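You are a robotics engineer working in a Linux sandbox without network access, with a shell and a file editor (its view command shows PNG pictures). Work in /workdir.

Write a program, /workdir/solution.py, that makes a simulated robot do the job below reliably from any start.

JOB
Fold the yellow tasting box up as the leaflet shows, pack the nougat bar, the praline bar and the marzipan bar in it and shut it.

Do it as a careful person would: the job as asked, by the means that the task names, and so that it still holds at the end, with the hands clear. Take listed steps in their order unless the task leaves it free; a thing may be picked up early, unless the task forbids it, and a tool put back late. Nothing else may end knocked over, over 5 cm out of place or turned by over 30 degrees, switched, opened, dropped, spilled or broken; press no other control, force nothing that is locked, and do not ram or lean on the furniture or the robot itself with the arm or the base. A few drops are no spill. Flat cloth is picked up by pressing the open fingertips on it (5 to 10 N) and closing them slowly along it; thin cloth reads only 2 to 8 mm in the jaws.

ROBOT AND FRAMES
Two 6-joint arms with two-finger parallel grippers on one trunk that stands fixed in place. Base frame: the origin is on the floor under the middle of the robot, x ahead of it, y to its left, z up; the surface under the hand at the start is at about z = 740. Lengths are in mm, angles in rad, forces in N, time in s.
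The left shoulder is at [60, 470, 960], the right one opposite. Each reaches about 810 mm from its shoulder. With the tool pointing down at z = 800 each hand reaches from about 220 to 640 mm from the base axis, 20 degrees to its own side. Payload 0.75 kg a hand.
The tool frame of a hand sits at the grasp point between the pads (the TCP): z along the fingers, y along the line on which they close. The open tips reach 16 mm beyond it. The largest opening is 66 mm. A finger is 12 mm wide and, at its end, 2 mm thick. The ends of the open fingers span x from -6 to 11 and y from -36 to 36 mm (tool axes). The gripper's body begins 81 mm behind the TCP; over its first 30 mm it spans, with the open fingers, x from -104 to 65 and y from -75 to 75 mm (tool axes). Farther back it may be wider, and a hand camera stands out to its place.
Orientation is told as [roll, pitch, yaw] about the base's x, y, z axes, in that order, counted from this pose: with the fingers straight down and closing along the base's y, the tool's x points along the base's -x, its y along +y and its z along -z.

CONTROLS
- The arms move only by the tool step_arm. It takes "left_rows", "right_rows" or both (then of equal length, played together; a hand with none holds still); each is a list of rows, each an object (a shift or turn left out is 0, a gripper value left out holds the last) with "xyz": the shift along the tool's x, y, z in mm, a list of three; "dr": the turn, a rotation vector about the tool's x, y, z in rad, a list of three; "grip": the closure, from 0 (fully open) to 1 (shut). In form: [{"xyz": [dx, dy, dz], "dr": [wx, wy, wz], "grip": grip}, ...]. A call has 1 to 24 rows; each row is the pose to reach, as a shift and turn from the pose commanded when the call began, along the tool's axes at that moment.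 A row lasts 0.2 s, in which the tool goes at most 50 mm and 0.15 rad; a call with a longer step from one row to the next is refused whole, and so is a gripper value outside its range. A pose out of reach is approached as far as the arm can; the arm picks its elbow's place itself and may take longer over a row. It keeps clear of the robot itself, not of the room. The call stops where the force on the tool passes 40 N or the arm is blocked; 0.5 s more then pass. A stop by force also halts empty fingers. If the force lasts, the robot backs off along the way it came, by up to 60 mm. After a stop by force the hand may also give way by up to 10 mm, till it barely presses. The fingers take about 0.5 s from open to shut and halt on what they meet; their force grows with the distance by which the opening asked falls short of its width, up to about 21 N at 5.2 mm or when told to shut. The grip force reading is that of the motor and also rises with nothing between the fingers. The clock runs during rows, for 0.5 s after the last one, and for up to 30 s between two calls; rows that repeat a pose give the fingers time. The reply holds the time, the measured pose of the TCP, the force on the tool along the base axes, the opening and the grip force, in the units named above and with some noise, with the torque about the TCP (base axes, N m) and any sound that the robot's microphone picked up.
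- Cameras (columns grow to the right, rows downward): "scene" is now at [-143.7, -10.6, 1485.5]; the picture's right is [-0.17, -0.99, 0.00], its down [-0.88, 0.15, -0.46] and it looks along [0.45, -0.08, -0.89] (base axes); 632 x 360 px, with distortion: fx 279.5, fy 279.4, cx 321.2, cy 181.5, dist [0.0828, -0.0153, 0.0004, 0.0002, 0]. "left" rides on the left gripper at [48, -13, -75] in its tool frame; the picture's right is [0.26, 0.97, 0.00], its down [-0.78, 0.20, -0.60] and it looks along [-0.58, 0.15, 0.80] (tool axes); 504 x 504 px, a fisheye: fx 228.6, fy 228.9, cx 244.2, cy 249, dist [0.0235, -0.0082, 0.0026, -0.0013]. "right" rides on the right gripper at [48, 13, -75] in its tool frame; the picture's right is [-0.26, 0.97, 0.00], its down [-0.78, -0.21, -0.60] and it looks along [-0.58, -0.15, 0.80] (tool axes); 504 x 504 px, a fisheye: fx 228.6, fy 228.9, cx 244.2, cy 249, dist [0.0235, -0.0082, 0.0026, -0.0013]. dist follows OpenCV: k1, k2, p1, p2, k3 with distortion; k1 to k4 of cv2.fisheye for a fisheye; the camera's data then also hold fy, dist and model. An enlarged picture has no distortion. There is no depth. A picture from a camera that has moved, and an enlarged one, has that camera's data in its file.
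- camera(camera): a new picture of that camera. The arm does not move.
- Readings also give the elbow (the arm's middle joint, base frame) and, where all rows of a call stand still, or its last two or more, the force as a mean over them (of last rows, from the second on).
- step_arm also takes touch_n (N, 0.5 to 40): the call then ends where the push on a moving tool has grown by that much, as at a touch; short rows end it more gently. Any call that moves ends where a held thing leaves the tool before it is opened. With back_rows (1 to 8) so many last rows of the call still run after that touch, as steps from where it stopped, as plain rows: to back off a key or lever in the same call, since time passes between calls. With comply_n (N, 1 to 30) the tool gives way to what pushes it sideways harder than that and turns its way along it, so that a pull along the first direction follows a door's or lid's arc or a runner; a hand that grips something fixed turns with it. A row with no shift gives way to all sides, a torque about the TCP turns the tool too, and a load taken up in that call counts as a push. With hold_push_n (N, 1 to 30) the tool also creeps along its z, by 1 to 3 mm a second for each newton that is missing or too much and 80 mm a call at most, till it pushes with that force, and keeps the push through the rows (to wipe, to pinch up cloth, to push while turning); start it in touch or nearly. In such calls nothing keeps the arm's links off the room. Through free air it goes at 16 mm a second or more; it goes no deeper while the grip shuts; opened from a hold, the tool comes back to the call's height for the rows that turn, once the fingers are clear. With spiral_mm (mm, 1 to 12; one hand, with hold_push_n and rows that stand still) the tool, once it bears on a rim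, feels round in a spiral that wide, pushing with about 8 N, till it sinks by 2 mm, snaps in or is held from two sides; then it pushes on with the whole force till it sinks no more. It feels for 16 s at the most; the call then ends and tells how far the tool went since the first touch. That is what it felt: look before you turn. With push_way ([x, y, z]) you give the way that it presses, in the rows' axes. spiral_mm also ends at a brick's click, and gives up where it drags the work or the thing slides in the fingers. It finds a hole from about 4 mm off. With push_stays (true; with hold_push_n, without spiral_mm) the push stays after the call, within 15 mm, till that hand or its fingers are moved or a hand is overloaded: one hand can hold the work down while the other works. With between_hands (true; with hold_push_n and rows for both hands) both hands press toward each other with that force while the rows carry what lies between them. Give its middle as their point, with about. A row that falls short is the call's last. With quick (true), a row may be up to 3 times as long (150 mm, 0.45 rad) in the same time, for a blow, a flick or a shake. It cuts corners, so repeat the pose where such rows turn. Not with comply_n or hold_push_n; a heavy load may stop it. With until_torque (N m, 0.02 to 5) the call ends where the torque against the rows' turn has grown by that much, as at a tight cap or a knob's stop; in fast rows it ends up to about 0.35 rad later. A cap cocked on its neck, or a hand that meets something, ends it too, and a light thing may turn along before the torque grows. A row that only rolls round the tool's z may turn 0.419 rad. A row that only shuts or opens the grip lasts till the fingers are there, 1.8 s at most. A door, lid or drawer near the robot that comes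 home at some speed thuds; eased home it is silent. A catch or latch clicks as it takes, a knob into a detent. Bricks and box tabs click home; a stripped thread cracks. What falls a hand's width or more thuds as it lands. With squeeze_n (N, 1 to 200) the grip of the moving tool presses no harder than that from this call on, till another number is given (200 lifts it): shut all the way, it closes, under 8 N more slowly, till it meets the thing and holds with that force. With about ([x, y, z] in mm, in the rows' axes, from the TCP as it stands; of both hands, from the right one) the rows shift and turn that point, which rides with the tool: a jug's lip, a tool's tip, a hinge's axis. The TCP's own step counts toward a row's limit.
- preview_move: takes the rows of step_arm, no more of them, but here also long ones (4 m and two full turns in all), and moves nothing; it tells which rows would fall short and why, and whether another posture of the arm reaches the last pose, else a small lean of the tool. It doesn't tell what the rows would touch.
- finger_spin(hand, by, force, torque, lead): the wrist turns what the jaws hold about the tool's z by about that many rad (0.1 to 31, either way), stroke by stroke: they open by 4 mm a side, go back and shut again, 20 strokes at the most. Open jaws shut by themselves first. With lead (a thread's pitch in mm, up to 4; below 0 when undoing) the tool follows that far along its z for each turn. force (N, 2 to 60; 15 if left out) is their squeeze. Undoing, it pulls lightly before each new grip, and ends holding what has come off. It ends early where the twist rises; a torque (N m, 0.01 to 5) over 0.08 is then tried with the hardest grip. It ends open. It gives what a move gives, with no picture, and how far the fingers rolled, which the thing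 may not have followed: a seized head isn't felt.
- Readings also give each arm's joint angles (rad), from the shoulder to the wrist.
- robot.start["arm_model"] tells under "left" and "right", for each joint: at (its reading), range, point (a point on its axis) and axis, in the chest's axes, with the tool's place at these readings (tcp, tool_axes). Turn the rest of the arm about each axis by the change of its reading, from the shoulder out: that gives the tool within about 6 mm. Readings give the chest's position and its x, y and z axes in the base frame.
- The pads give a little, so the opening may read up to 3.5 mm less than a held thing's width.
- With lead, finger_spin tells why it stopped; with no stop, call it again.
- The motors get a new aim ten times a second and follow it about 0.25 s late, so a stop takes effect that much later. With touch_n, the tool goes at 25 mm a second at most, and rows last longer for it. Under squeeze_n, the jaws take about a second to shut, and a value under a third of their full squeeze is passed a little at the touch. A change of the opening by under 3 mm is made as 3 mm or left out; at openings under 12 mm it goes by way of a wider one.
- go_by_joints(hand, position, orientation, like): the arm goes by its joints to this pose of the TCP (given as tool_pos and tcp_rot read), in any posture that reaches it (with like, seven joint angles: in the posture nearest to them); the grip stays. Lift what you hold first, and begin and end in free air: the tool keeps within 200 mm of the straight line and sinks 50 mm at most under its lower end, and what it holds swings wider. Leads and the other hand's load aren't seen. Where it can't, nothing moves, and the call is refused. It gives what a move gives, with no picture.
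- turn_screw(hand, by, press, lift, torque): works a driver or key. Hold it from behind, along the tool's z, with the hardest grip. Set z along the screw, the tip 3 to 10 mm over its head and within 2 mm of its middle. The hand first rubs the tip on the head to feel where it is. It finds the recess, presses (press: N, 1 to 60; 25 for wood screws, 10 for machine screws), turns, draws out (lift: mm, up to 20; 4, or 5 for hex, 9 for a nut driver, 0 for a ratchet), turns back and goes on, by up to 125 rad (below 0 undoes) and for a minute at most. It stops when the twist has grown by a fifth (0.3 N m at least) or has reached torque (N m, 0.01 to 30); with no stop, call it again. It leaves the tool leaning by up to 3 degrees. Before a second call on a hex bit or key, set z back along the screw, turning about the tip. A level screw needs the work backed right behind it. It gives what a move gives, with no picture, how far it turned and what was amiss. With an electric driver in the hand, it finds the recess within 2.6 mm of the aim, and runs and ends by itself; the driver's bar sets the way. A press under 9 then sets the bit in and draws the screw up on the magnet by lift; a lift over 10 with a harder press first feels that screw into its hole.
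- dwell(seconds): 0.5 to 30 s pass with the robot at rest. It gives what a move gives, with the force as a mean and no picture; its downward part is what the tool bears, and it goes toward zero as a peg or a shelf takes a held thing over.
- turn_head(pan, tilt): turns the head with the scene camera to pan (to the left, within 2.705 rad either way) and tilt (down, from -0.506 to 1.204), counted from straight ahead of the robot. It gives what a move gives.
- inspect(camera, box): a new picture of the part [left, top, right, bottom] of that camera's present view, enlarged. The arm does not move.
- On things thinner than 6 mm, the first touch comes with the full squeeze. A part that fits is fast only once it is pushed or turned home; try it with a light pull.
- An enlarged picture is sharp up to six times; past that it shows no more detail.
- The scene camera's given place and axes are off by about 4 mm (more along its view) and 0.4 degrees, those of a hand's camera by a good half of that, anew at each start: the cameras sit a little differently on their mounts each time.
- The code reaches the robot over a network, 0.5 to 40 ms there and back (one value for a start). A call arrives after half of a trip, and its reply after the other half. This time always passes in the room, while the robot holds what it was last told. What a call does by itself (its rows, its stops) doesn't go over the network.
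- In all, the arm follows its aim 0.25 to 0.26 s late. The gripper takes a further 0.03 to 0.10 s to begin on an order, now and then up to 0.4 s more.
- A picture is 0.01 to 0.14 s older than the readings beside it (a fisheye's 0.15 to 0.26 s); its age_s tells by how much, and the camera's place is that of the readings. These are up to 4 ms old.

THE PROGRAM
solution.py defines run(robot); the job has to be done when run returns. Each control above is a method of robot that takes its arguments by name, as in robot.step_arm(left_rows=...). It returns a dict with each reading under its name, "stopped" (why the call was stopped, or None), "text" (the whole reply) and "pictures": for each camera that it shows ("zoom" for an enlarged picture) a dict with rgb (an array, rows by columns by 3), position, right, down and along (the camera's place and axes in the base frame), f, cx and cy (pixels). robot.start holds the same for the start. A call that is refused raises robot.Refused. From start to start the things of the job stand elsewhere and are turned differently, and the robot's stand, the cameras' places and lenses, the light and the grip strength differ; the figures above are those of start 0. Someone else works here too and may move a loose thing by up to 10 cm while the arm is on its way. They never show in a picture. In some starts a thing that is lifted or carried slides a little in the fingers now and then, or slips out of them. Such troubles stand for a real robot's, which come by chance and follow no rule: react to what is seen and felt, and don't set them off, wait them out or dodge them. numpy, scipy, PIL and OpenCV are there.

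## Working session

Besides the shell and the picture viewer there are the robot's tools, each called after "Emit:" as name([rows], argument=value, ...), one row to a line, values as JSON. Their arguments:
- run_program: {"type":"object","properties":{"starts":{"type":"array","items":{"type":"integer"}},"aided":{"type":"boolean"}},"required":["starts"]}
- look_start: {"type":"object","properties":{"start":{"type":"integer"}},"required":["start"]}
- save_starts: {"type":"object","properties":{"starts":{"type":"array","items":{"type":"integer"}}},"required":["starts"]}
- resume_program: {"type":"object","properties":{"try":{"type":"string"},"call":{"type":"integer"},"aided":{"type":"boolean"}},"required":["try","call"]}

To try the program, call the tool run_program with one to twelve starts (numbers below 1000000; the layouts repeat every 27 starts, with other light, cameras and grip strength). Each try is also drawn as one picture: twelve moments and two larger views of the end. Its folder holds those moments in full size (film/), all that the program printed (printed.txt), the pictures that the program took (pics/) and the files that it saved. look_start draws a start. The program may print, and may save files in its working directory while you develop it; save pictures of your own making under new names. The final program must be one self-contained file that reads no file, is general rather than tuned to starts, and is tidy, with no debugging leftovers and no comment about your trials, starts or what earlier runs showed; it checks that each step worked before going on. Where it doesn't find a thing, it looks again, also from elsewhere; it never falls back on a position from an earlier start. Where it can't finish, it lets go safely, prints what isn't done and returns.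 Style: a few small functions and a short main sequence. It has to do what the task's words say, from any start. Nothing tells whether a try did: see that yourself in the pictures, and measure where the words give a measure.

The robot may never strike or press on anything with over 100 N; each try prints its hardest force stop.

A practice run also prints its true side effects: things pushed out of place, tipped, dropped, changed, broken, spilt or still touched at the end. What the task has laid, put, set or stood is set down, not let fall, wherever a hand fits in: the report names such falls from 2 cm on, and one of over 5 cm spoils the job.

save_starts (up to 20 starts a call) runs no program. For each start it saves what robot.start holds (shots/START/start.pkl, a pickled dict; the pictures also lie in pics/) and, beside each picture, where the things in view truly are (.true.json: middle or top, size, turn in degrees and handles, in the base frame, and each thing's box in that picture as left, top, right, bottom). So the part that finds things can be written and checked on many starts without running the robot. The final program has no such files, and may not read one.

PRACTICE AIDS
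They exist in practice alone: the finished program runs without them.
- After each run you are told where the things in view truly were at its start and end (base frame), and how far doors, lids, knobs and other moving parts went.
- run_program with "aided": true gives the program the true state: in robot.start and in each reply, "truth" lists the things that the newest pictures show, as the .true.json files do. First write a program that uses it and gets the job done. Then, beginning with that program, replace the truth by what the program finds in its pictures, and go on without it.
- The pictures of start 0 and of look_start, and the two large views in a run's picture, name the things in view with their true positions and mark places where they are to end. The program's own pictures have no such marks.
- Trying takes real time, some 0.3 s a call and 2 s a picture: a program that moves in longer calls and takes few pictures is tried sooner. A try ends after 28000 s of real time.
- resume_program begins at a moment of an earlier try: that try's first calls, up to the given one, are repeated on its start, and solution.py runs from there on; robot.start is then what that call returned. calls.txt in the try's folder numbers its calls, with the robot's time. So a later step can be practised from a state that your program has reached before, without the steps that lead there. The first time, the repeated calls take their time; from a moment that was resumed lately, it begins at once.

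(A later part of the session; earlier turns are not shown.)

```bash
cd /workdir && cat src/f_fold.py
```

```text
# ---------------------------------------------------------------- handling the box

def park(*arms):
    """Lifts the hands and takes them out of the scene camera's way."""
    for arm in arms:
        arm.rise()
    arms[0].rig.play({arm: arm.swing(hand_pose([300, -400 * arm.side, 980], -Z, Y)) for arm in arms})


def approach(arm, pose, gap):
    arm.travel(pose, gap, rest=1)
    look(arm)


def offset(box, goal):
    """How far the box is from a pose, in mm and in degrees."""
    return np.linalg.norm(goal[:2, 3] - box.pose[:2, 3]), np.degrees(rotvec(goal @ inv(box.pose))[2])


def shove(rig, goal):
    """Slides the flat blank to a pose under the fingertips of both hands, turning it 65 degrees at most."""
    box, arms = rig.box, (rig.left, rig.right)
    step = apply(goal, MIDDLE) - apply(box.pose, MIDDLE)
    angle = np.clip(offset(box, goal)[1], -65, 65) * (np.linalg.norm(step) < 80)
    ways = [box.pose] + [shift(step) @ box.pose @ spin(Z, a, MIDDLE) for a in np.linspace(0, angle, 5)]
    spots = np.mgrid[-65:66:13, -85:196:20, 2:3].reshape(3, -1).T
    points, tracks = np.array([apply(way, spots) for way in ways]), {}
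    for arm in arms:
        stretch = np.linalg.norm(points[..., :2] - [280, -550 * arm.side], axis=2)
        best = (stretch + 2 * np.maximum(abs(points[..., 0] - 390) - 80, 0)).max(0).argmin()
        tracks[arm] = [hand_pose(point, lean(23, 90 * arm.side), Y) for point in points[:, best]]
        approach(arm, shift(0, 0, 55) @ tracks[arm][0], 0)
        tracks[arm][0][:3, 3] = apply(box.pose, spots[best])
    rig.play({arm: arm.line([poses[0], poses[0]], forces=[0 * Z, -11 * Z]) for arm, poses in tracks.items()})
    for i in range(1, len(ways)):
        steps = {arm: poses[i][:3, 3] - poses[i - 1][:3, 3] for arm, poses in tracks.items()}
        count = int(max(np.linalg.norm(step) for step in steps.values()) / 14) + 1
        paths = {}
        for arm, poses in tracks.items():
            force = 2.5 * steps[arm] / (np.linalg.norm(steps[arm]) + 2) - 11 * Z
            paths[arm] = [arm.line([between(poses[i - 1], poses[i], (k + 1) / count)], forces=force)[-1] for k in range(count)]
        rig.play(paths)
    box.pose = ways[-1]


def hold(arm, x, y, tilt=30, force=17, heading=None, across=-X):
    """Presses the box onto the table with the shut fingertips."""
    at = arm.rig.box.hands(lean(tilt, 90 + 90 * arm.side if heading is None else heading), across)
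    approach(arm, at(x, y, 65), 0)
    arm.move(at(x, y, 12), at(x, y, 2))
    arm.press(-force * Z)


class Finger:
    """The outer finger of an open hand, placed by its tip's distance out from a crease and its height."""

    def __init__(self, arm, name, tilt=48, along=0):
        point, axis = crease(name)
        self.arm, self.box, self.tilt = arm, arm.rig.box, tilt
        self.origin, self.out = point * [1, 1, 0] + along * axis, np.cross(Z, axis)
        self.flip = -1 if self.out[0] > 0.5 else 1

    def part(self, gap=66):
        return (gap / 2 + 0.5) * self.flip * Y

    def at(self, distance, height, gap=66):
        along = -self.vector(90 - self.tilt)
        return self.box.hands(along, self.flip * self.out, self.part(gap))(self.origin + distance * self.out + height * Z)

    def distance(self):
        return (apply(inv(self.box.pose) @ self.arm.pose(), self.part()) - self.origin) @ self.out

    def vector(self, degrees):
        return np.cos(np.radians(degrees)) * self.out + np.sin(np.radians(degrees)) * Z

    def behind(self, degrees, radius, gap=66):
        """The pose in which the tip touches the back of a panel that is folded so far."""
        point = radius * self.vector(degrees) + CARD / 2 * (Z + self.vector(degrees - 90))
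        return self.at(point @ self.out, point[2], gap)

    def move(self, poses, forces=((0, 0, 0),), speed=50):
        """Goes through the poses, pushing with forces that are given in the box's frame."""
        self.arm.move(*poses, forces=[self.box.way(force) for force in forces], part=self.part(), speed=speed)

    def land(self, distance):
        """Comes down close over the table and looks."""
        self.arm.travel(self.at(distance + 3, 55), 66)
        self.arm.move(self.at(distance, 13), rest=1)
        look(self.arm)

    def slide_under(self, start, end):
        self.move([self.at(start, 2), self.at(end, 2)])
        self.arm.settle()

    def pry(self, edge, lever, angles):
        """Lifts flat card by the tip's friction on its edge, round a hinge that is `lever` away."""
        self.land(edge + 10)
        self.move([self.at(edge + 6.5, 1)])
        self.move([self.at(edge + 5, -3), self.at(edge, -3)], [-2 * Z, -2 * Z - 3 * self.out], 25)
        self.move([self.at(edge, 5)], [-3 * self.out], 6)
        require(self.distance() < edge + 4, "the finger has not reached the card")
        arc = [(lever - 1) * self.vector(a) for a in angles]
        self.move([self.at(edge - lever + p @ self.out, 1 + p[2]) for p in arc],
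                  [0.7 * self.vector(a + 90) - 3 * self.vector(a) for a in angles], 60)

    def sweep(self, top, radius, seconds):
        """Bends the panel that lies on the finger to `top` degrees and holds it there, so that it keeps a bend."""
        self.move([self.at(radius - 4, 15)], [4 * Z])
        self.arm.move(self.at(radius - 4, 15, 24), gaps=24, forces=4 * Z, part=self.part(24), rest=1)
        self.arm.track([self.behind(a, radius, 24) for a in [*range(55, top - 8, 15), top, top]])
        self.arm.rig.call("dwell", seconds=seconds)
        self.arm.move(self.at(-5, radius + 5, 24), self.at(12, 44, 24), self.at(40, 62, 24))


# ---------------------------------------------------------------- folding

# Where the box stands for the steps: with its lid away from the robot, or to the left.
MID, NEAR, ACROSS = on_table(395, 0, -90), on_table(365, 0, -90), on_table(385, -55)
FRONT_FREE = 424  # from this x on, a hand fits between the robot and the flat front wall
# The inner fingertip's y and z in the box's frame and the opening, while the jaws roll the front wall.
ROLL = [(-105, 57, 36), (-90, 63, 36), (-72, 67, 36), (-56, 66, 36), (-47, 62, 36), (-41, 55, 36), (-37.5, 46, 36),
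        (-37, 37, 35), (-38, 30, 32), (-40, 24, 28), (-44, 19, 22), (-49, 17, 15), (-53, 17, 10), (-58, 17, 0)]
# The angles of the back wall, the lid and the hand, and how far up the lid it pushes.
CLOSING = [(50, 18, 50, 70), (75, 20, 50, 65), (88, 32, 45, 60), (90, 50, 35, 57), (90, 60, 30, 57), (90, 66, 28, 57)]


def fold_side(rig, arm):
    """Folds up the side by that arm. The flat blank is first tipped up, which lets the fingers under."""
    other, name = rig.other(arm), arm.name + " side"
    finger = Finger(arm, name)
    if rig.box.angles[other.name + " side"] < 40:
        hold(other, -103 * arm.side, 0, 18, 13)
        lifter = Finger(arm, name, 18)
        lifter.pry(37, 200, [*range(4, 52, 6), 52, *range(46, 12, -6)])
        lifter.move([lifter.at(55, 55)])
        arm.travel(finger.at(55, 55))
        finger.move([finger.at(50, 10)], speed=80)
        finger.slide_under(48, 24)
        at = rig.box.hands(lean(25, 90 - 90 * arm.side), -X)
        other.rise(35)
        other.move(at(-38 * arm.side, 20, 35), at(-38 * arm.side, 20, 2))
        other.press(-17 * Z)
        rig.box.angles.update({name: 9, other.name + " side": 15})
        look(arm, 8)
    else:
        hold(other, -38 * arm.side, 20)
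        finger.land(50)
        finger.slide_under(48, 24)
    finger.sweep(141, 27, 15)


def fold_ear(rig, arm, end):
    """Pinches an ear from above and twists it far in; end is -1 at the front and 1 at the back."""
    box, name = rig.box, f"{arm.name} {'front' if end < 0 else 'back'} ear"

    def at(angle, flip, height=99):
        point = [arm.side * height, end * (92 - 0.21 * (height - 99)), CARD / 2]
        return (box.frames()[arm.name + " side"] @ spin(crease(name)[1], angle, crease(name)[0])
                @ hand_pose(point, [-arm.side, 0.21 * end, 0], flip * Z))

    hold(rig.other(arm), -38 * arm.side, 28)
    flip = max((1, -1), key=lambda f: min(leeway(solve(arm.side, at(a, f))) for a in range(0, 165, 5)))
    approach(arm, at(box.angles[name], flip, 140), 30)
    arm.move(at(box.angles[name], flip))
    arm.jaws(0, squeeze_n=200)
    box.angles[arm.name + " side"] = 86
    arm.move(*[at(a, flip) for a in np.linspace(box.angles[name], 165, 9)[1:]], speed=100, rest=10)
    box.angles[arm.name + " side"] = 90
    arm.move(*[at(a, flip) for a in np.linspace(165, 88, 5)[1:]], speed=100)
    arm.jaws(20)
    arm.move(at(88, flip, 150))
    box.angles[arm.name + " side"] = 83


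def drag(arm, x):
    """Slides the box to a distance from the robot, under the fingertips that hold it down."""
    box = arm.rig.box
    for _ in range(3):
        step, start = x - box.pose[0, 3], arm.pose()
        if abs(step) > 4:
            arm.move(shift(step * X) @ arm.aim(), forces=2.5 * np.sign(step) * X - 13 * Z, speed=40)
            arm.press(-17 * Z)
            box.pose = shift(*(arm.pose() - start)[:2, 3], 0) @ box.pose


def pry_front(rig):
    """Pries up the inner wall's edge. Each try moves the box on a little, as the table's edge may be in the way."""
    hold(rig.left, -38, 28)
    drag(rig.left, max(FRONT_FREE, rig.box.pose[0, 3] + 9))
    finger = Finger(rig.right, "front wall", 20, 12)
    finger.pry(78, 78, (9, 18, 27, 36))
    finger.move([finger.at(84, 58)])


def raise_front(rig):
    """Gets under the front wall and bends it up."""
    hold(rig.left, -38, 28)
    drag(rig.left, max(FRONT_FREE, rig.box.pose[0, 3]))
    finger = Finger(rig.right, "front wall", 20, 12)
    finger.land(85)
    finger.slide_under(82, 72)
    finger.tilt = 33
    arc = ((8, 55), (16, 38), (35, 29), (55, 27), (75, 27), (97, 27))
    finger.move([finger.behind(*step) for step in arc],
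                [2.2 * finger.vector(a + 90) - np.cos(np.radians(a)) * finger.out for a, _ in arc])
    rig.call("dwell", seconds=1)
    finger.move([finger.at(20, 25), finger.at(62, 22)], speed=80)


def lock_front(rig):
    """Rolls the inner wall over the ears between the jaws, then presses its tabs home with the other hand."""
    box, left, right = rig.box, rig.left, rig.right
    hold(left, -38, 28)

    def inner_tip(y, z, gap):
        return box.hands(-Z, -Y, -gap / 2 * Y)(35, y, z)

    right.travel(inner_tip(-125, 95, 36), 36)
    right.move(inner_tip(-125, 52, 36), rest=1)
    look(right, 8)
    right.track([inner_tip(*step) for step in ROLL], [step[2] for step in ROLL])
    right.jaws(0, squeeze_n=8)
    left.move(left.aim(), left.aim() @ shift(0, 0, -50), shift(0, 50, 20) @ left.aim() @ shift(0, 0, -50))
    box.angles.update({"front wall": 88, "wall top": 62, "inner wall": 118})
    at, clicks = box.hands(lean(64, 0), -X), rig.clicks
    approach(left, at(-100, -55, 70), 0)
    left.move(at(-60, -55, 52), at(-60, -55, 42))
    for force in 10, 16, 22:
        left.press(box.way(0, force / 12, -force))
    left.move(at(-60, -55, 42), at(-65, -55, 60), at(-150, -55, 75))
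    right.jaws(30, squeeze_n=200)
    require(rig.clicks > clicks, "the tabs have not clicked")
    box.angles.update({"front wall": 90, "wall top": 88, "inner wall": 92})


def take_front(rig):
    """Pinches the locked front wall with the right hand; gives the hand's pose in the box's frame."""
    grip = hand_pose([0, -58, 17], -Z, -Y)
    approach(rig.right, shift(0, 0, 70) @ rig.box.pose @ grip, 36)
    rig.right.move(rig.box.pose @ grip)
    rig.right.jaws(0, rows=6, squeeze_n=8)
    return grip


def slide_tray(rig, goal):
    grip = take_front(rig)
    rig.right.move(*[shift(Z) @ between(rig.box.pose, goal, t) @ grip for t in np.linspace(0, 1, 6)], speed=60)
    rig.right.settle()
    rig.box.pose = goal
    rig.right.jaws(30, squeeze_n=200)


def start_back(rig):
    """Tips the tray to get a finger under the lid, and lifts the lid so that it stays off the table."""
    box, right = rig.box, rig.right
    grip = take_front(rig)
    finger = Finger(rig.left, "left lid wing")
    finger.land(57)
    held = right.aim()
    right.move(box.pose @ spin(X, 10, -63 * Y) @ inv(box.pose) @ held)
    finger.slide_under(52, 10)
    right.move(held)
    right.jaws(30, squeeze_n=200)
    right.rise(80)
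    hold(right, 10, 10, 28)
    arc = [shift(box.way(95 * (lean(90 + a, 90) - Y))) @ finger.at(12, 1) for a in (10, 20, 30, 40, 50)]
    rig.left.move(*arc, rest=10)
    rig.left.move(*arc[::-1], finger.at(60, 15))


def bend_on_lid(rig, arm, name, top, spot, heading):
    """Bends a wing or the flap, while the other hand presses the lid down beside it."""
    finger = Finger(arm, name)
    finger.land(54)
    finger.slide_under(50, 12)
    hold(rig.other(arm), *spot, 35, 14, heading, lean(90, heading) * (1 if heading > 135 else -1))
    rig.box.lid_down = True
    look(arm, 10)
    finger.move([finger.at(14, 1)], [-Z])
    finger.sweep(top, 23, 5)


def on_lid(box, wall, lid, reach, off=0):
    """A point on the lid's outer face and the way to push there, both in the box's frame."""
    shape = Box(np.eye(4))
    shape.angles.update({"back wall": wall, "lid": lid})
    frame = shape.frames()["lid"]
    return apply(frame, [0, 99.7 + reach, -off]), frame[:3, 2]


def hold_front(rig):
    """Bears on the front wall with the broad side of the right hand's fingers."""
    at = rig.box.hands(lean(62, 90), -Y)
    approach(rig.right, at(0, -75, 85), 0)
    rig.right.move(at(0, -50, 52), at(0, -50, 42))
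    rig.right.settle()
    rig.right.press(rig.box.way(0, 4, -14))


def raise_back(rig):
    """Pushes the back wall upright by the lid."""
    box, at = rig.box, rig.box.hands(lean(50, -90), X)
    hold_front(rig)
    rig.left.travel(at(0, 260, 60), 0)
    rig.left.move(at(0, 240, 25), rest=1)
    look(rig.left)
    points, ways = zip(*[on_lid(box, *angles, 85) for angles in ((30, 0), (45, 5), (60, 10), (75, 15), (88, 30), (90, 42))])
    rig.left.move(at(0, 195, 18))
    rig.left.move(*[at(p) for p in points], forces=[2 * box.way(w) for w in ways], speed=70, rest=5)
    rig.left.move(*[at(p) for p in points[:1:-1]], at(on_lid(box, 45, 10, 85, 35)[0]), at(0, 230, 150))


def shut_lid(rig):
    """The left hand brings the lid over and backs the box; the right guides the flap in behind the front wall."""
    box, left, right = rig.box, rig.left, rig.right

    def pusher(wall, lid, tilt, reach, off=0):
        return box.hands(lean(tilt, -90), Y, -33 * Y)(on_lid(box, wall, lid, reach, off)[0])

    hold_front(rig)
    approach(left, pusher(45, 10, 50, 70, 35), 66)
    left.move(*[pusher(*step) for step in CLOSING], part=-33 * Y, speed=70,
              forces=[3 * box.way(on_lid(box, *step[:2], 0)[1]) for step in CLOSING])
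    box.angles.update({"back wall": 90, "lid": 66})
    right.move(right.aim(), shift(0, 0, 10) @ right.aim() @ shift(0, 0, -40))
    right.move(shift(box.way(0, -60, 50)) @ right.aim())
    at = box.hands(lean(30, 90), Y, 1.7 * Y)
    right.travel(at(0, -150, 90))
    right.move(at(0, -92, 46), rest=1)
    look(right)
    right.track([at(0, y, z) for y, z in ((-82, 45), (-62, 45), (-52, 45), (-47, 45), (-47, 45), (-49, 36))])
    start = left.aim()
    left.move(shift(-8 * Z) @ start, shift(-16 * Z) @ start, forces=[box.way(0, -3, -5), box.way(0, -3, -7)], speed=40)
    right.move(at(0, -58, 52), at(0, -90, 70))
    left.move(shift(-21 * Z) @ start, forces=-8 * Z, rest=10)
```

```bash
cd /workdir && cat src/h_main.py src/g_bars.py dev.py
```

```text
# ---------------------------------------------------------------- the job

def begin(robot):
    rig = Rig(robot)
    for arm in rig.left, rig.right:
        picture = robot.start["pictures"][arm.name]
        arm.mount = find_mount(picture, inv(arm.read_pose()) @ camera_pose(picture), arm.gap())[0]
    rig.play({arm: arm.swing(hand_pose([400, -140 * arm.side, 900], lean(20, 90 * arm.side), Y)) for arm in (rig.left, rig.right)})
    rig.feel_friction()
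    park(rig.left, rig.right)
    rig.call("turn_head", pan=0, tilt=0.9)
    rig.scene = rig.call("camera", camera="scene")["pictures"]["scene"]
    rig.box = Box(on_table(450, 0))
    search_box(scene_view(rig), rig.box)
    survey(rig)
    return rig


def attempt(rig, action, *arguments):
    """Runs an action and takes the hands away, whether it went well or not."""
    try:
        action(rig, *arguments)
    except (Trouble, rig.robot.Refused) as why:
        print(f"{action.__name__}: {why}")
        for arm in rig.left, rig.right:
            arm.move(arm.pose())
            arm.jaws(min(arm.gap() + 12, 66), squeeze_n=200)
    rig.box.lid_down = False
    park(rig.left, rig.right)


def set_out(rig, goal, action):
    """Brings the box to a pose on the table."""
    for _ in range(7):
        distance, angle = offset(rig.box, goal)
        if distance < 10 and abs(angle) < 4:
            return
        attempt(rig, action, goal)
        survey(rig)
    raise Trouble("the box cannot be brought into place")


def fold(rig, name, least, action, *arguments):
    """Repeats an action until a crease stays folded by at least so many degrees."""
    for _ in range(3):
        attempt(rig, action, *arguments)
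        survey(rig, name)
        if rig.box.angles[name] >= least:
            return
    raise Trouble(f"the {name} does not stay folded")


def clear_table(rig):
    """Puts aside the bars that lie where the box will be worked on."""
    for name in WRAPPERS:
        for _ in range(5):
            bar = locate_bar(rig, name)
            if not in_the_way(*apply(bar, BAR).T[:2]).any():
                break
            attempt(rig, put_aside, name, bar, free_spot(scene_view(rig), bar[:3, 3], in_the_way))
        else:
            raise Trouble(f"the {name} bar cannot be put aside")


def pack(rig):
    bars = {name: locate_bar(rig, name) for name in WRAPPERS}
    slots = dict(zip(sorted(bars, key=lambda name: bars[name][1, 3]), (45, 0, -45)))
    for name, bar in bars.items():
        for _ in range(6):
            attempt(rig, put_in, name, bar, slots[name])
            survey(rig)
            bar = locate_bar(rig, name)
            if packed(rig.box, bar):
                break
        else:
            raise Trouble(f"the {name} bar is not in the box")


def lay_out(rig):
    clear_table(rig)
    set_out(rig, MID, shove)
    clear_table(rig)


def fold_sides(rig):
    for arm in rig.right, rig.left:
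        fold(rig, arm.name + " side", 76, fold_side, arm)


def fold_ears(rig):
    for arm in rig.left, rig.right:
        for end, name in (-1, "front"), (1, "back"):
            fold(rig, f"{arm.name} {name} ear", 75, fold_ear, arm, end)


def fold_front(rig):
    fold(rig, "wall top", 10, pry_front)
    fold(rig, "front wall", 35, raise_front)
    fold(rig, "front wall", 82, lock_front)


def fold_wings(rig):
    set_out(rig, NEAR, slide_tray)
    fold(rig, "back wall", 9, start_back)
    fold(rig, "left lid wing", 82, bend_on_lid, rig.left, "left lid wing", 150, (30, 156), 180)
    fold(rig, "right lid wing", 82, bend_on_lid, rig.right, "right lid wing", 150, (20, 156), 30)


def fold_back(rig):
    set_out(rig, ACROSS, slide_tray)
    fold(rig, "lid flap", 40, bend_on_lid, rig.left, "lid flap", 95, (0, 162), 90)
    fold(rig, "back wall", 35, raise_back)


def fill(rig):
    set_out(rig, NEAR, slide_tray)
    pack(rig)


def shut(rig):
    set_out(rig, ACROSS, slide_tray)
    fold(rig, "lid", 85, shut_lid)


STEPS = lay_out, fold_sides, fold_ears, fold_front, fold_wings, fold_back, fill, shut


# ---------------------------------------------------------------- the bars

def locate_bar(rig, name):
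    """Looks for a bar with the scene camera, then closer, then with the hands' cameras."""
    for y, half in (0, 640), (0, 250), (-350, 330), (350, 330):
        bar = find_bar(scene_view(rig, (450, y, TABLE), half), name)
        if bar is not None:
            return bar
    for arm in rig.right, rig.left:
        for y in 400, 150:
            arm.travel(hand_pose([440, -y * arm.side, 950], -Z, Y), 66, rest=1)
            bar = find_bar(hand_view(arm), name, rise=3)
            park(arm)
            if bar is not None:
                return bar
    raise Trouble(f"the {name} bar is not found")


def plan_carry(rig, bar, goals):
    """The arm, grip and goal with which a bar is carried most upright, or None."""
    leans = [(pitch, roll) for pitch in (0, -12, 12, -24, 24, -36, 36, -48, 48) for roll in (0, -8, 8, -16, 16)]
    for pitch, roll in sorted(leans, key=lambda a: abs(a[0]) + 2.5 * abs(a[1])):
        plans = []
        for arm in rig.left, rig.right:
            for goal in goals if bar[1, 3] * arm.side < 60 else ():
                for flip in 1, -1:
                    grip = shift(11 * Z) @ spin(X, pitch) @ spin(Y, roll) @ hand_pose(0 * Z, -Z, flip * X)
                    poses = [bar, shift(75 * Z) @ bar, goal] + [shift(45 * Z) @ between(bar, goal, t / 9) for t in range(10)]
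                    joints = np.array([solve(arm.side, pose @ grip) for pose in poses])
                    if leeway(joints) > 0.08:
                        plans.append((np.abs(joints[:, 5]).max() + np.ptp(joints[:, 5]), arm, grip, goal))
        if plans:
            return min(plans, key=lambda plan: plan[0])[1:]
    return None


def holding(arm):
    return 28 < arm.gap() < 42


def pick(arm, name, bar, grip):
    """Takes a bar gently and lifts it a little; gives the pose in which it lay."""
    arm.travel(shift(75 * Z) @ bar @ grip, 66)
    for height in 75, 30:
        arm.move(shift(height * Z) @ bar @ grip, rest=1)
        seen = find_bar(hand_view(arm), name, bar[:2, 3], 30, rise=20)
        require(seen is not None and abs(seen[:3, 0] @ bar[:3, 0]) > 0.95, f"the {name} bar has been moved")
        bar = seen if seen[:3, 0] @ bar[:3, 0] > 0 else seen @ spin(Z, 180)
    arm.move(bar @ grip, speed=50)
    arm.settle()
    arm.jaws(0, rows=8, squeeze_n=5)
    require(holding(arm), f"the {name} bar is not in the hand")
    arm.move(shift(26 * Z) @ bar @ grip, speed=50)
    return bar


def put_down(arm, pose):
    arm.move(pose, speed=40, rest=1)
    arm.jaws(42, squeeze_n=200)
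    arm.rise()


def put_aside(rig, name, bar, spot):
    plan = plan_carry(rig, bar, [spot @ spin(Z, yaw) for yaw in range(0, 360, 30)])
    require(plan, f"the {name} bar is out of reach")
    arm, grip, goal = plan
    goal = shift(0, 0, pick(arm, name, bar, grip)[2, 3] - TABLE) @ goal @ grip
    arm.move(shift(26 * Z) @ goal)
    put_down(arm, goal)


def put_in(rig, name, bar, slot):
    """Carries a bar low to the box's side, over the wall and into its place; a far one is first brought nearer."""
    box = rig.box
    plan = plan_carry(rig, bar, [box.pose @ shift(slot, 3, CARD) @ spin(Z, yaw) for yaw in (0, 180)])
    if not plan:
        near = apply(box.pose, [170 * np.sign(slot or -bar[1, 3]), 0, 0])
        return put_aside(rig, name, bar, free_spot(scene_view(rig), near))
    arm, grip, goal = plan
    place = inv(box.pose) @ goal @ grip
    beside = shift(135 * arm.side - slot, 0, 0) @ place
    pick(arm, name, bar, grip)
    arm.move(box.pose @ shift(23 * Z) @ beside, rest=1)
    try:
        look(arm)
        require(holding(arm), f"the {name} bar has slipped out")
    except Trouble:
        put_down(arm, shift(-26 * Z) @ arm.aim())
        raise
    arm.move(box.pose @ shift(44 * Z) @ beside)
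    arm.settle()
    arm.move(box.pose @ shift(44 * Z) @ place, box.pose @ shift(22 * Z) @ place)
    arm.settle()
    put_down(arm, box.pose @ place)


def packed(box, bar):
    return (np.abs(apply(inv(box.pose) @ bar, BAR)[:, :2] - [0, 3]) < [72, 48]).all()

# ---------------------------------------------------------------- DEV ONLY
import pickle, copy, time, traceback
np.set_printoptions(precision=1,suppress=True,linewidth=200)
_L=open('log.txt','w'); _S={}; _N=[0]; _T0=time.time()
def log(*a): _L.write(f'#{_N[0]} '+' '.join(str(x) for x in a)+'\n'); _L.flush()
_call=Rig.call
def _c(self,control,**k):
    r=_call(self,control,**k); _N[0]+=1
    if control=='dwell' and 'truth' in self.robot.start: _keep(self); peek(self)
    if 'truth' in r and r.get('pictures'): self.truth=r['truth']
    for l in r['text'].split('\n'):
        if any(w in l for w in('sound','heard','short','click','clear')): log('TXT',l)
    _keep(self)
    return r
Rig.call=_c
def _keep(rig):
    st={k:v for k,v in rig.__dict__.items() if k not in('robot','left','right','reply','view')}
    if 'scene' in st: st['scene']={k:v for k,v in st['scene'].items() if k!='rgb'}
    if isinstance(st.get('box'),Box): st['box']=dict(st['box'].__dict__)
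    _S[_N[0]]=copy.deepcopy((st,[{k:v for k,v in a.__dict__.items() if k!='rig'} for a in(rig.left,rig.right)],{k:v for k,v in rig.reply.items() if k not in('pictures','truth')}))
def mark(rig,tag=''):
    _keep(rig); log('MARK',tag,'t',rig.reply['time_s'],'real',int(time.time()-_T0))
def resume(robot,run,n):
    import glob
    st,arms,reply=pickle.load(open(glob.glob(f'/workdir/runs/{run}*/state.pkl')[0],'rb'))[n]
    rig=Rig.__new__(Rig); rig.__dict__.update(st); rig.robot=robot; rig.reply=reply; _N[0]=n
    if isinstance(st.get('box'),dict): rig.box=Box.__new__(Box); rig.box.lid_down=False; rig.box.__dict__.update(st['box'])
    for nm,d in zip(('left','right'),arms):
        a=Arm.__new__(Arm); a.__dict__.update(d); a.rig=rig; setattr(rig,nm,a); a.__dict__.setdefault('strain',np.zeros(6)); a.__dict__.setdefault('opening',a.gap())
    return rig
def truth(rig,tag=''):
    T=getattr(rig,'truth',None) or rig.robot.start.get('truth')
    if T is None: return
    if isinstance(T,dict): T=T['things']
    o=[];A={}
    for t in T:
        n=t['name'].replace('yellow tasting box','').strip()
        if n=='': o.append(f"{t['centre'][0]:.0f},{t['centre'][1]:.0f},{t['yaw']:.0f}"+(f" tilt {t['tilt']}" if t['tilt'] else '')); A['box']=t
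        elif 'now' in t:
            A[n]=t['now']
            if abs(t['now'])>1.5: o.append(f"{short(n)}={t['now']:.0f}")
    log('  TRUE',tag,' '.join(o)); return A
def show(arm,B,tag='',part=(0,0,0)):
    log(tag,arm.name,'at',apply(inv(B)@arm.pose(),part),'aim',apply(inv(B)@arm.aim(),part),'gap',arm.gap())
def zoom(rig,p,w=70):
    if not hasattr(rig,'P'): rig.P={k:v for k,v in rig.call('camera',camera='scene')['pictures']['scene'].items() if k!='rgb'}
    P=rig.P; d=np.array(p)-P['position']; z=d@P['along']
    u,v=P['cx']+P['f']*(d@P['right'])/z, P['cy']+P['f']*(d@P['down'])/z
    return rig.call('inspect',camera='scene',box=[u-w,v-w*.57,u+w,v+w*.57])['pictures']['zoom']
def run(robot):
    try: experiment(robot)
    except Exception: log('EXC',[(f.name,f.lineno) for f in traceback.extract_tb(__import__('sys').exc_info()[2])][1:],repr(__import__('sys').exc_info()[1])[:300])
    pickle.dump(_S,open('state.pkl','wb'))

def short(n): return {'right side':'RS','left side':'LS','lid':'lid','lid flap':'flap'}.get(n) or ''.join(w[0] for w in n.split()).upper()
def state(box): return f"{box.pose[0,3]:.0f},{box.pose[1,3]:.0f},{np.degrees(np.arctan2(box.pose[1,0],box.pose[0,0])):.0f} "+' '.join(f'{short(k)}={v:.0f}' for k,v in box.angles.items() if abs(v)>3)
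def overlay(view,m):
    im=view.picture['rgb'].copy()
    for p,g in zip(m.pixels,m.good): cv2.circle(im,tuple(int(round(v)) for v in p),1,(0,0,255) if g else (255,0,0),-1)
    cv2.imwrite(f'v{_N[0]:03d}.jpg',im[:,:,::-1])
def adopt(rig):
    A=truth(rig)
    for k,v in A.items():
        if k in rig.box.angles: rig.box.angles[k]=v

def tbars(rig):
    T=rig.truth; T=T['things'] if isinstance(T,dict) else T
    return ' '.join(f"{t['name'][:3]}({t['centre'][0]:.0f},{t['centre'][1]:.0f},{t['centre'][2]:.0f},{t['yaw']:.0f}{',tilt%d'%t['tilt'] if t['tilt'] else ''})" for t in T if 'bar' in t['name'])
def diff(rig):
    T=getattr(rig,'truth',None)
    if T is None: return state(rig.box)
    T=T['things'] if isinstance(T,dict) else T; o=[]; box=rig.box
    for t in T:
        n=t['name'].replace('yellow tasting box','').strip()
        if n=='': o.append(f"{t['centre'][0]:.0f},{t['centre'][1]:.0f},{t['yaw']:.0f}"+(f" tilt{t['tilt']}" if t['tilt'] else '')+f" d({box.pose[0,3]-t['centre'][0]:.0f},{box.pose[1,3]-t['centre'][1]:.0f},{(np.degrees(np.arctan2(box.pose[1,0],box.pose[0,0]))-t['yaw']+180)%360-180:.0f})")
        elif 'now' in t and n in box.angles:
            a,b=t['now'],box.angles[n]; last=_last.get(n,0)
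            if abs(a-b)>6: o.append(f"{short(n)}={a:.0f}/{b:.0f}")
            elif abs(a-last)>3: o.append(f"{short(n)}={a:.0f}")
            else: continue
            _last[n]=a
    return ' '.join(o)
_last={}; _q=[]
_agrees=agrees
def agrees(view,box):
    a,b=view.misfit(box); _q.append(round(a/max(b,1),2)); _q.append(view); return _agrees(view,box)
def _flush(rig,tag):
    r=[x for x in _q[::2]]; v=_q[-1] if _q else None; _q.clear()
    if v is not None:
        try:
            m=v.match(rig.box,3); m.good=m.found&(np.abs(m.misses)<1.5); overlay(v,m)
        except Trouble: pass
    log(tag,*r,diff(rig))
_look=look
def look(arm,*a,**k):
    p=arm.pose()
    try: _look(arm,*a,**k)
    finally: _flush(arm.rig,f' look {arm.name[0]} {(arm.pose()-p)[:3,3].round().astype(int).tolist()}'.replace(', ',','))
_survey=survey
def survey(rig,*a):
    try: _survey(rig,*a)
    finally: _flush(rig,' survey')
_attempt=attempt
def attempt(rig,action,*a):
    log(action.__name__,*[getattr(x,'name',x) for x in a if not isinstance(x,np.ndarray)]); _attempt(rig,action,*a)
_print=print
def print(*a): log('PRINT',*a,[(f.name,f.lineno) for f in traceback.extract_tb(__import__('sys').exc_info()[2])][1:4])
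_locate=locate_bar
def locate_bar(rig,name):
    b=_locate(rig,name)
    if name=='nougat' or hasattr(rig,'verbose'): log(' bar',name,b[:2,3].round(),tbars(rig) if hasattr(rig,'truth') else '')
    return b
def peek(rig,tag=''):
    rig.call('camera',camera='scene'); log('  peek',tag,diff(rig))
def steps(rig,a,b):
    for i in range(a,b): STEPS[i](rig); mark(rig,f'after {i} {STEPS[i].__name__}')
def where_from(robot,*runs):
    import glob
    for r in runs:
        for f in glob.glob(f'/workdir/runs/{r}*/state.pkl'):
            for n,(st,arms,reply) in pickle.load(open(f,'rb')).items():
                if reply['time_s']==robot.start['time_s'] and np.allclose(reply['left_tool_pos'],robot.start['left_tool_pos'],atol=.3): best=(f.split('/')[3],n)
    return resume(robot,*best)

def tip(arm,part=(0,0,0)): return str(apply(inv(arm.rig.box.pose)@arm.pose(),part).round().astype(int).tolist()).replace(' ','')
_hold=hold
def hold(arm,*a,**k): _hold(arm,*a,**k); log('  held',a[:2],tip(arm))
def ftip(f):
    p=apply(inv(f.box.pose)@f.arm.pose(),f.part(f.arm.gap()))-f.origin; q=apply(inv(f.box.pose)@f.arm.aim(),f.part(f.arm.opening))-f.origin
    return f'({p@f.out:.0f},{p[2]:.0f}) aim ({q@f.out:.0f},{q[2]:.0f})'
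VERB=[0]
_fm=Finger.move
def _fmove(self,*a,**k):
    _fm(self,*a,**k)
    if VERB[0]: log('   f',ftip(self))
Finger.move=_fmove
```

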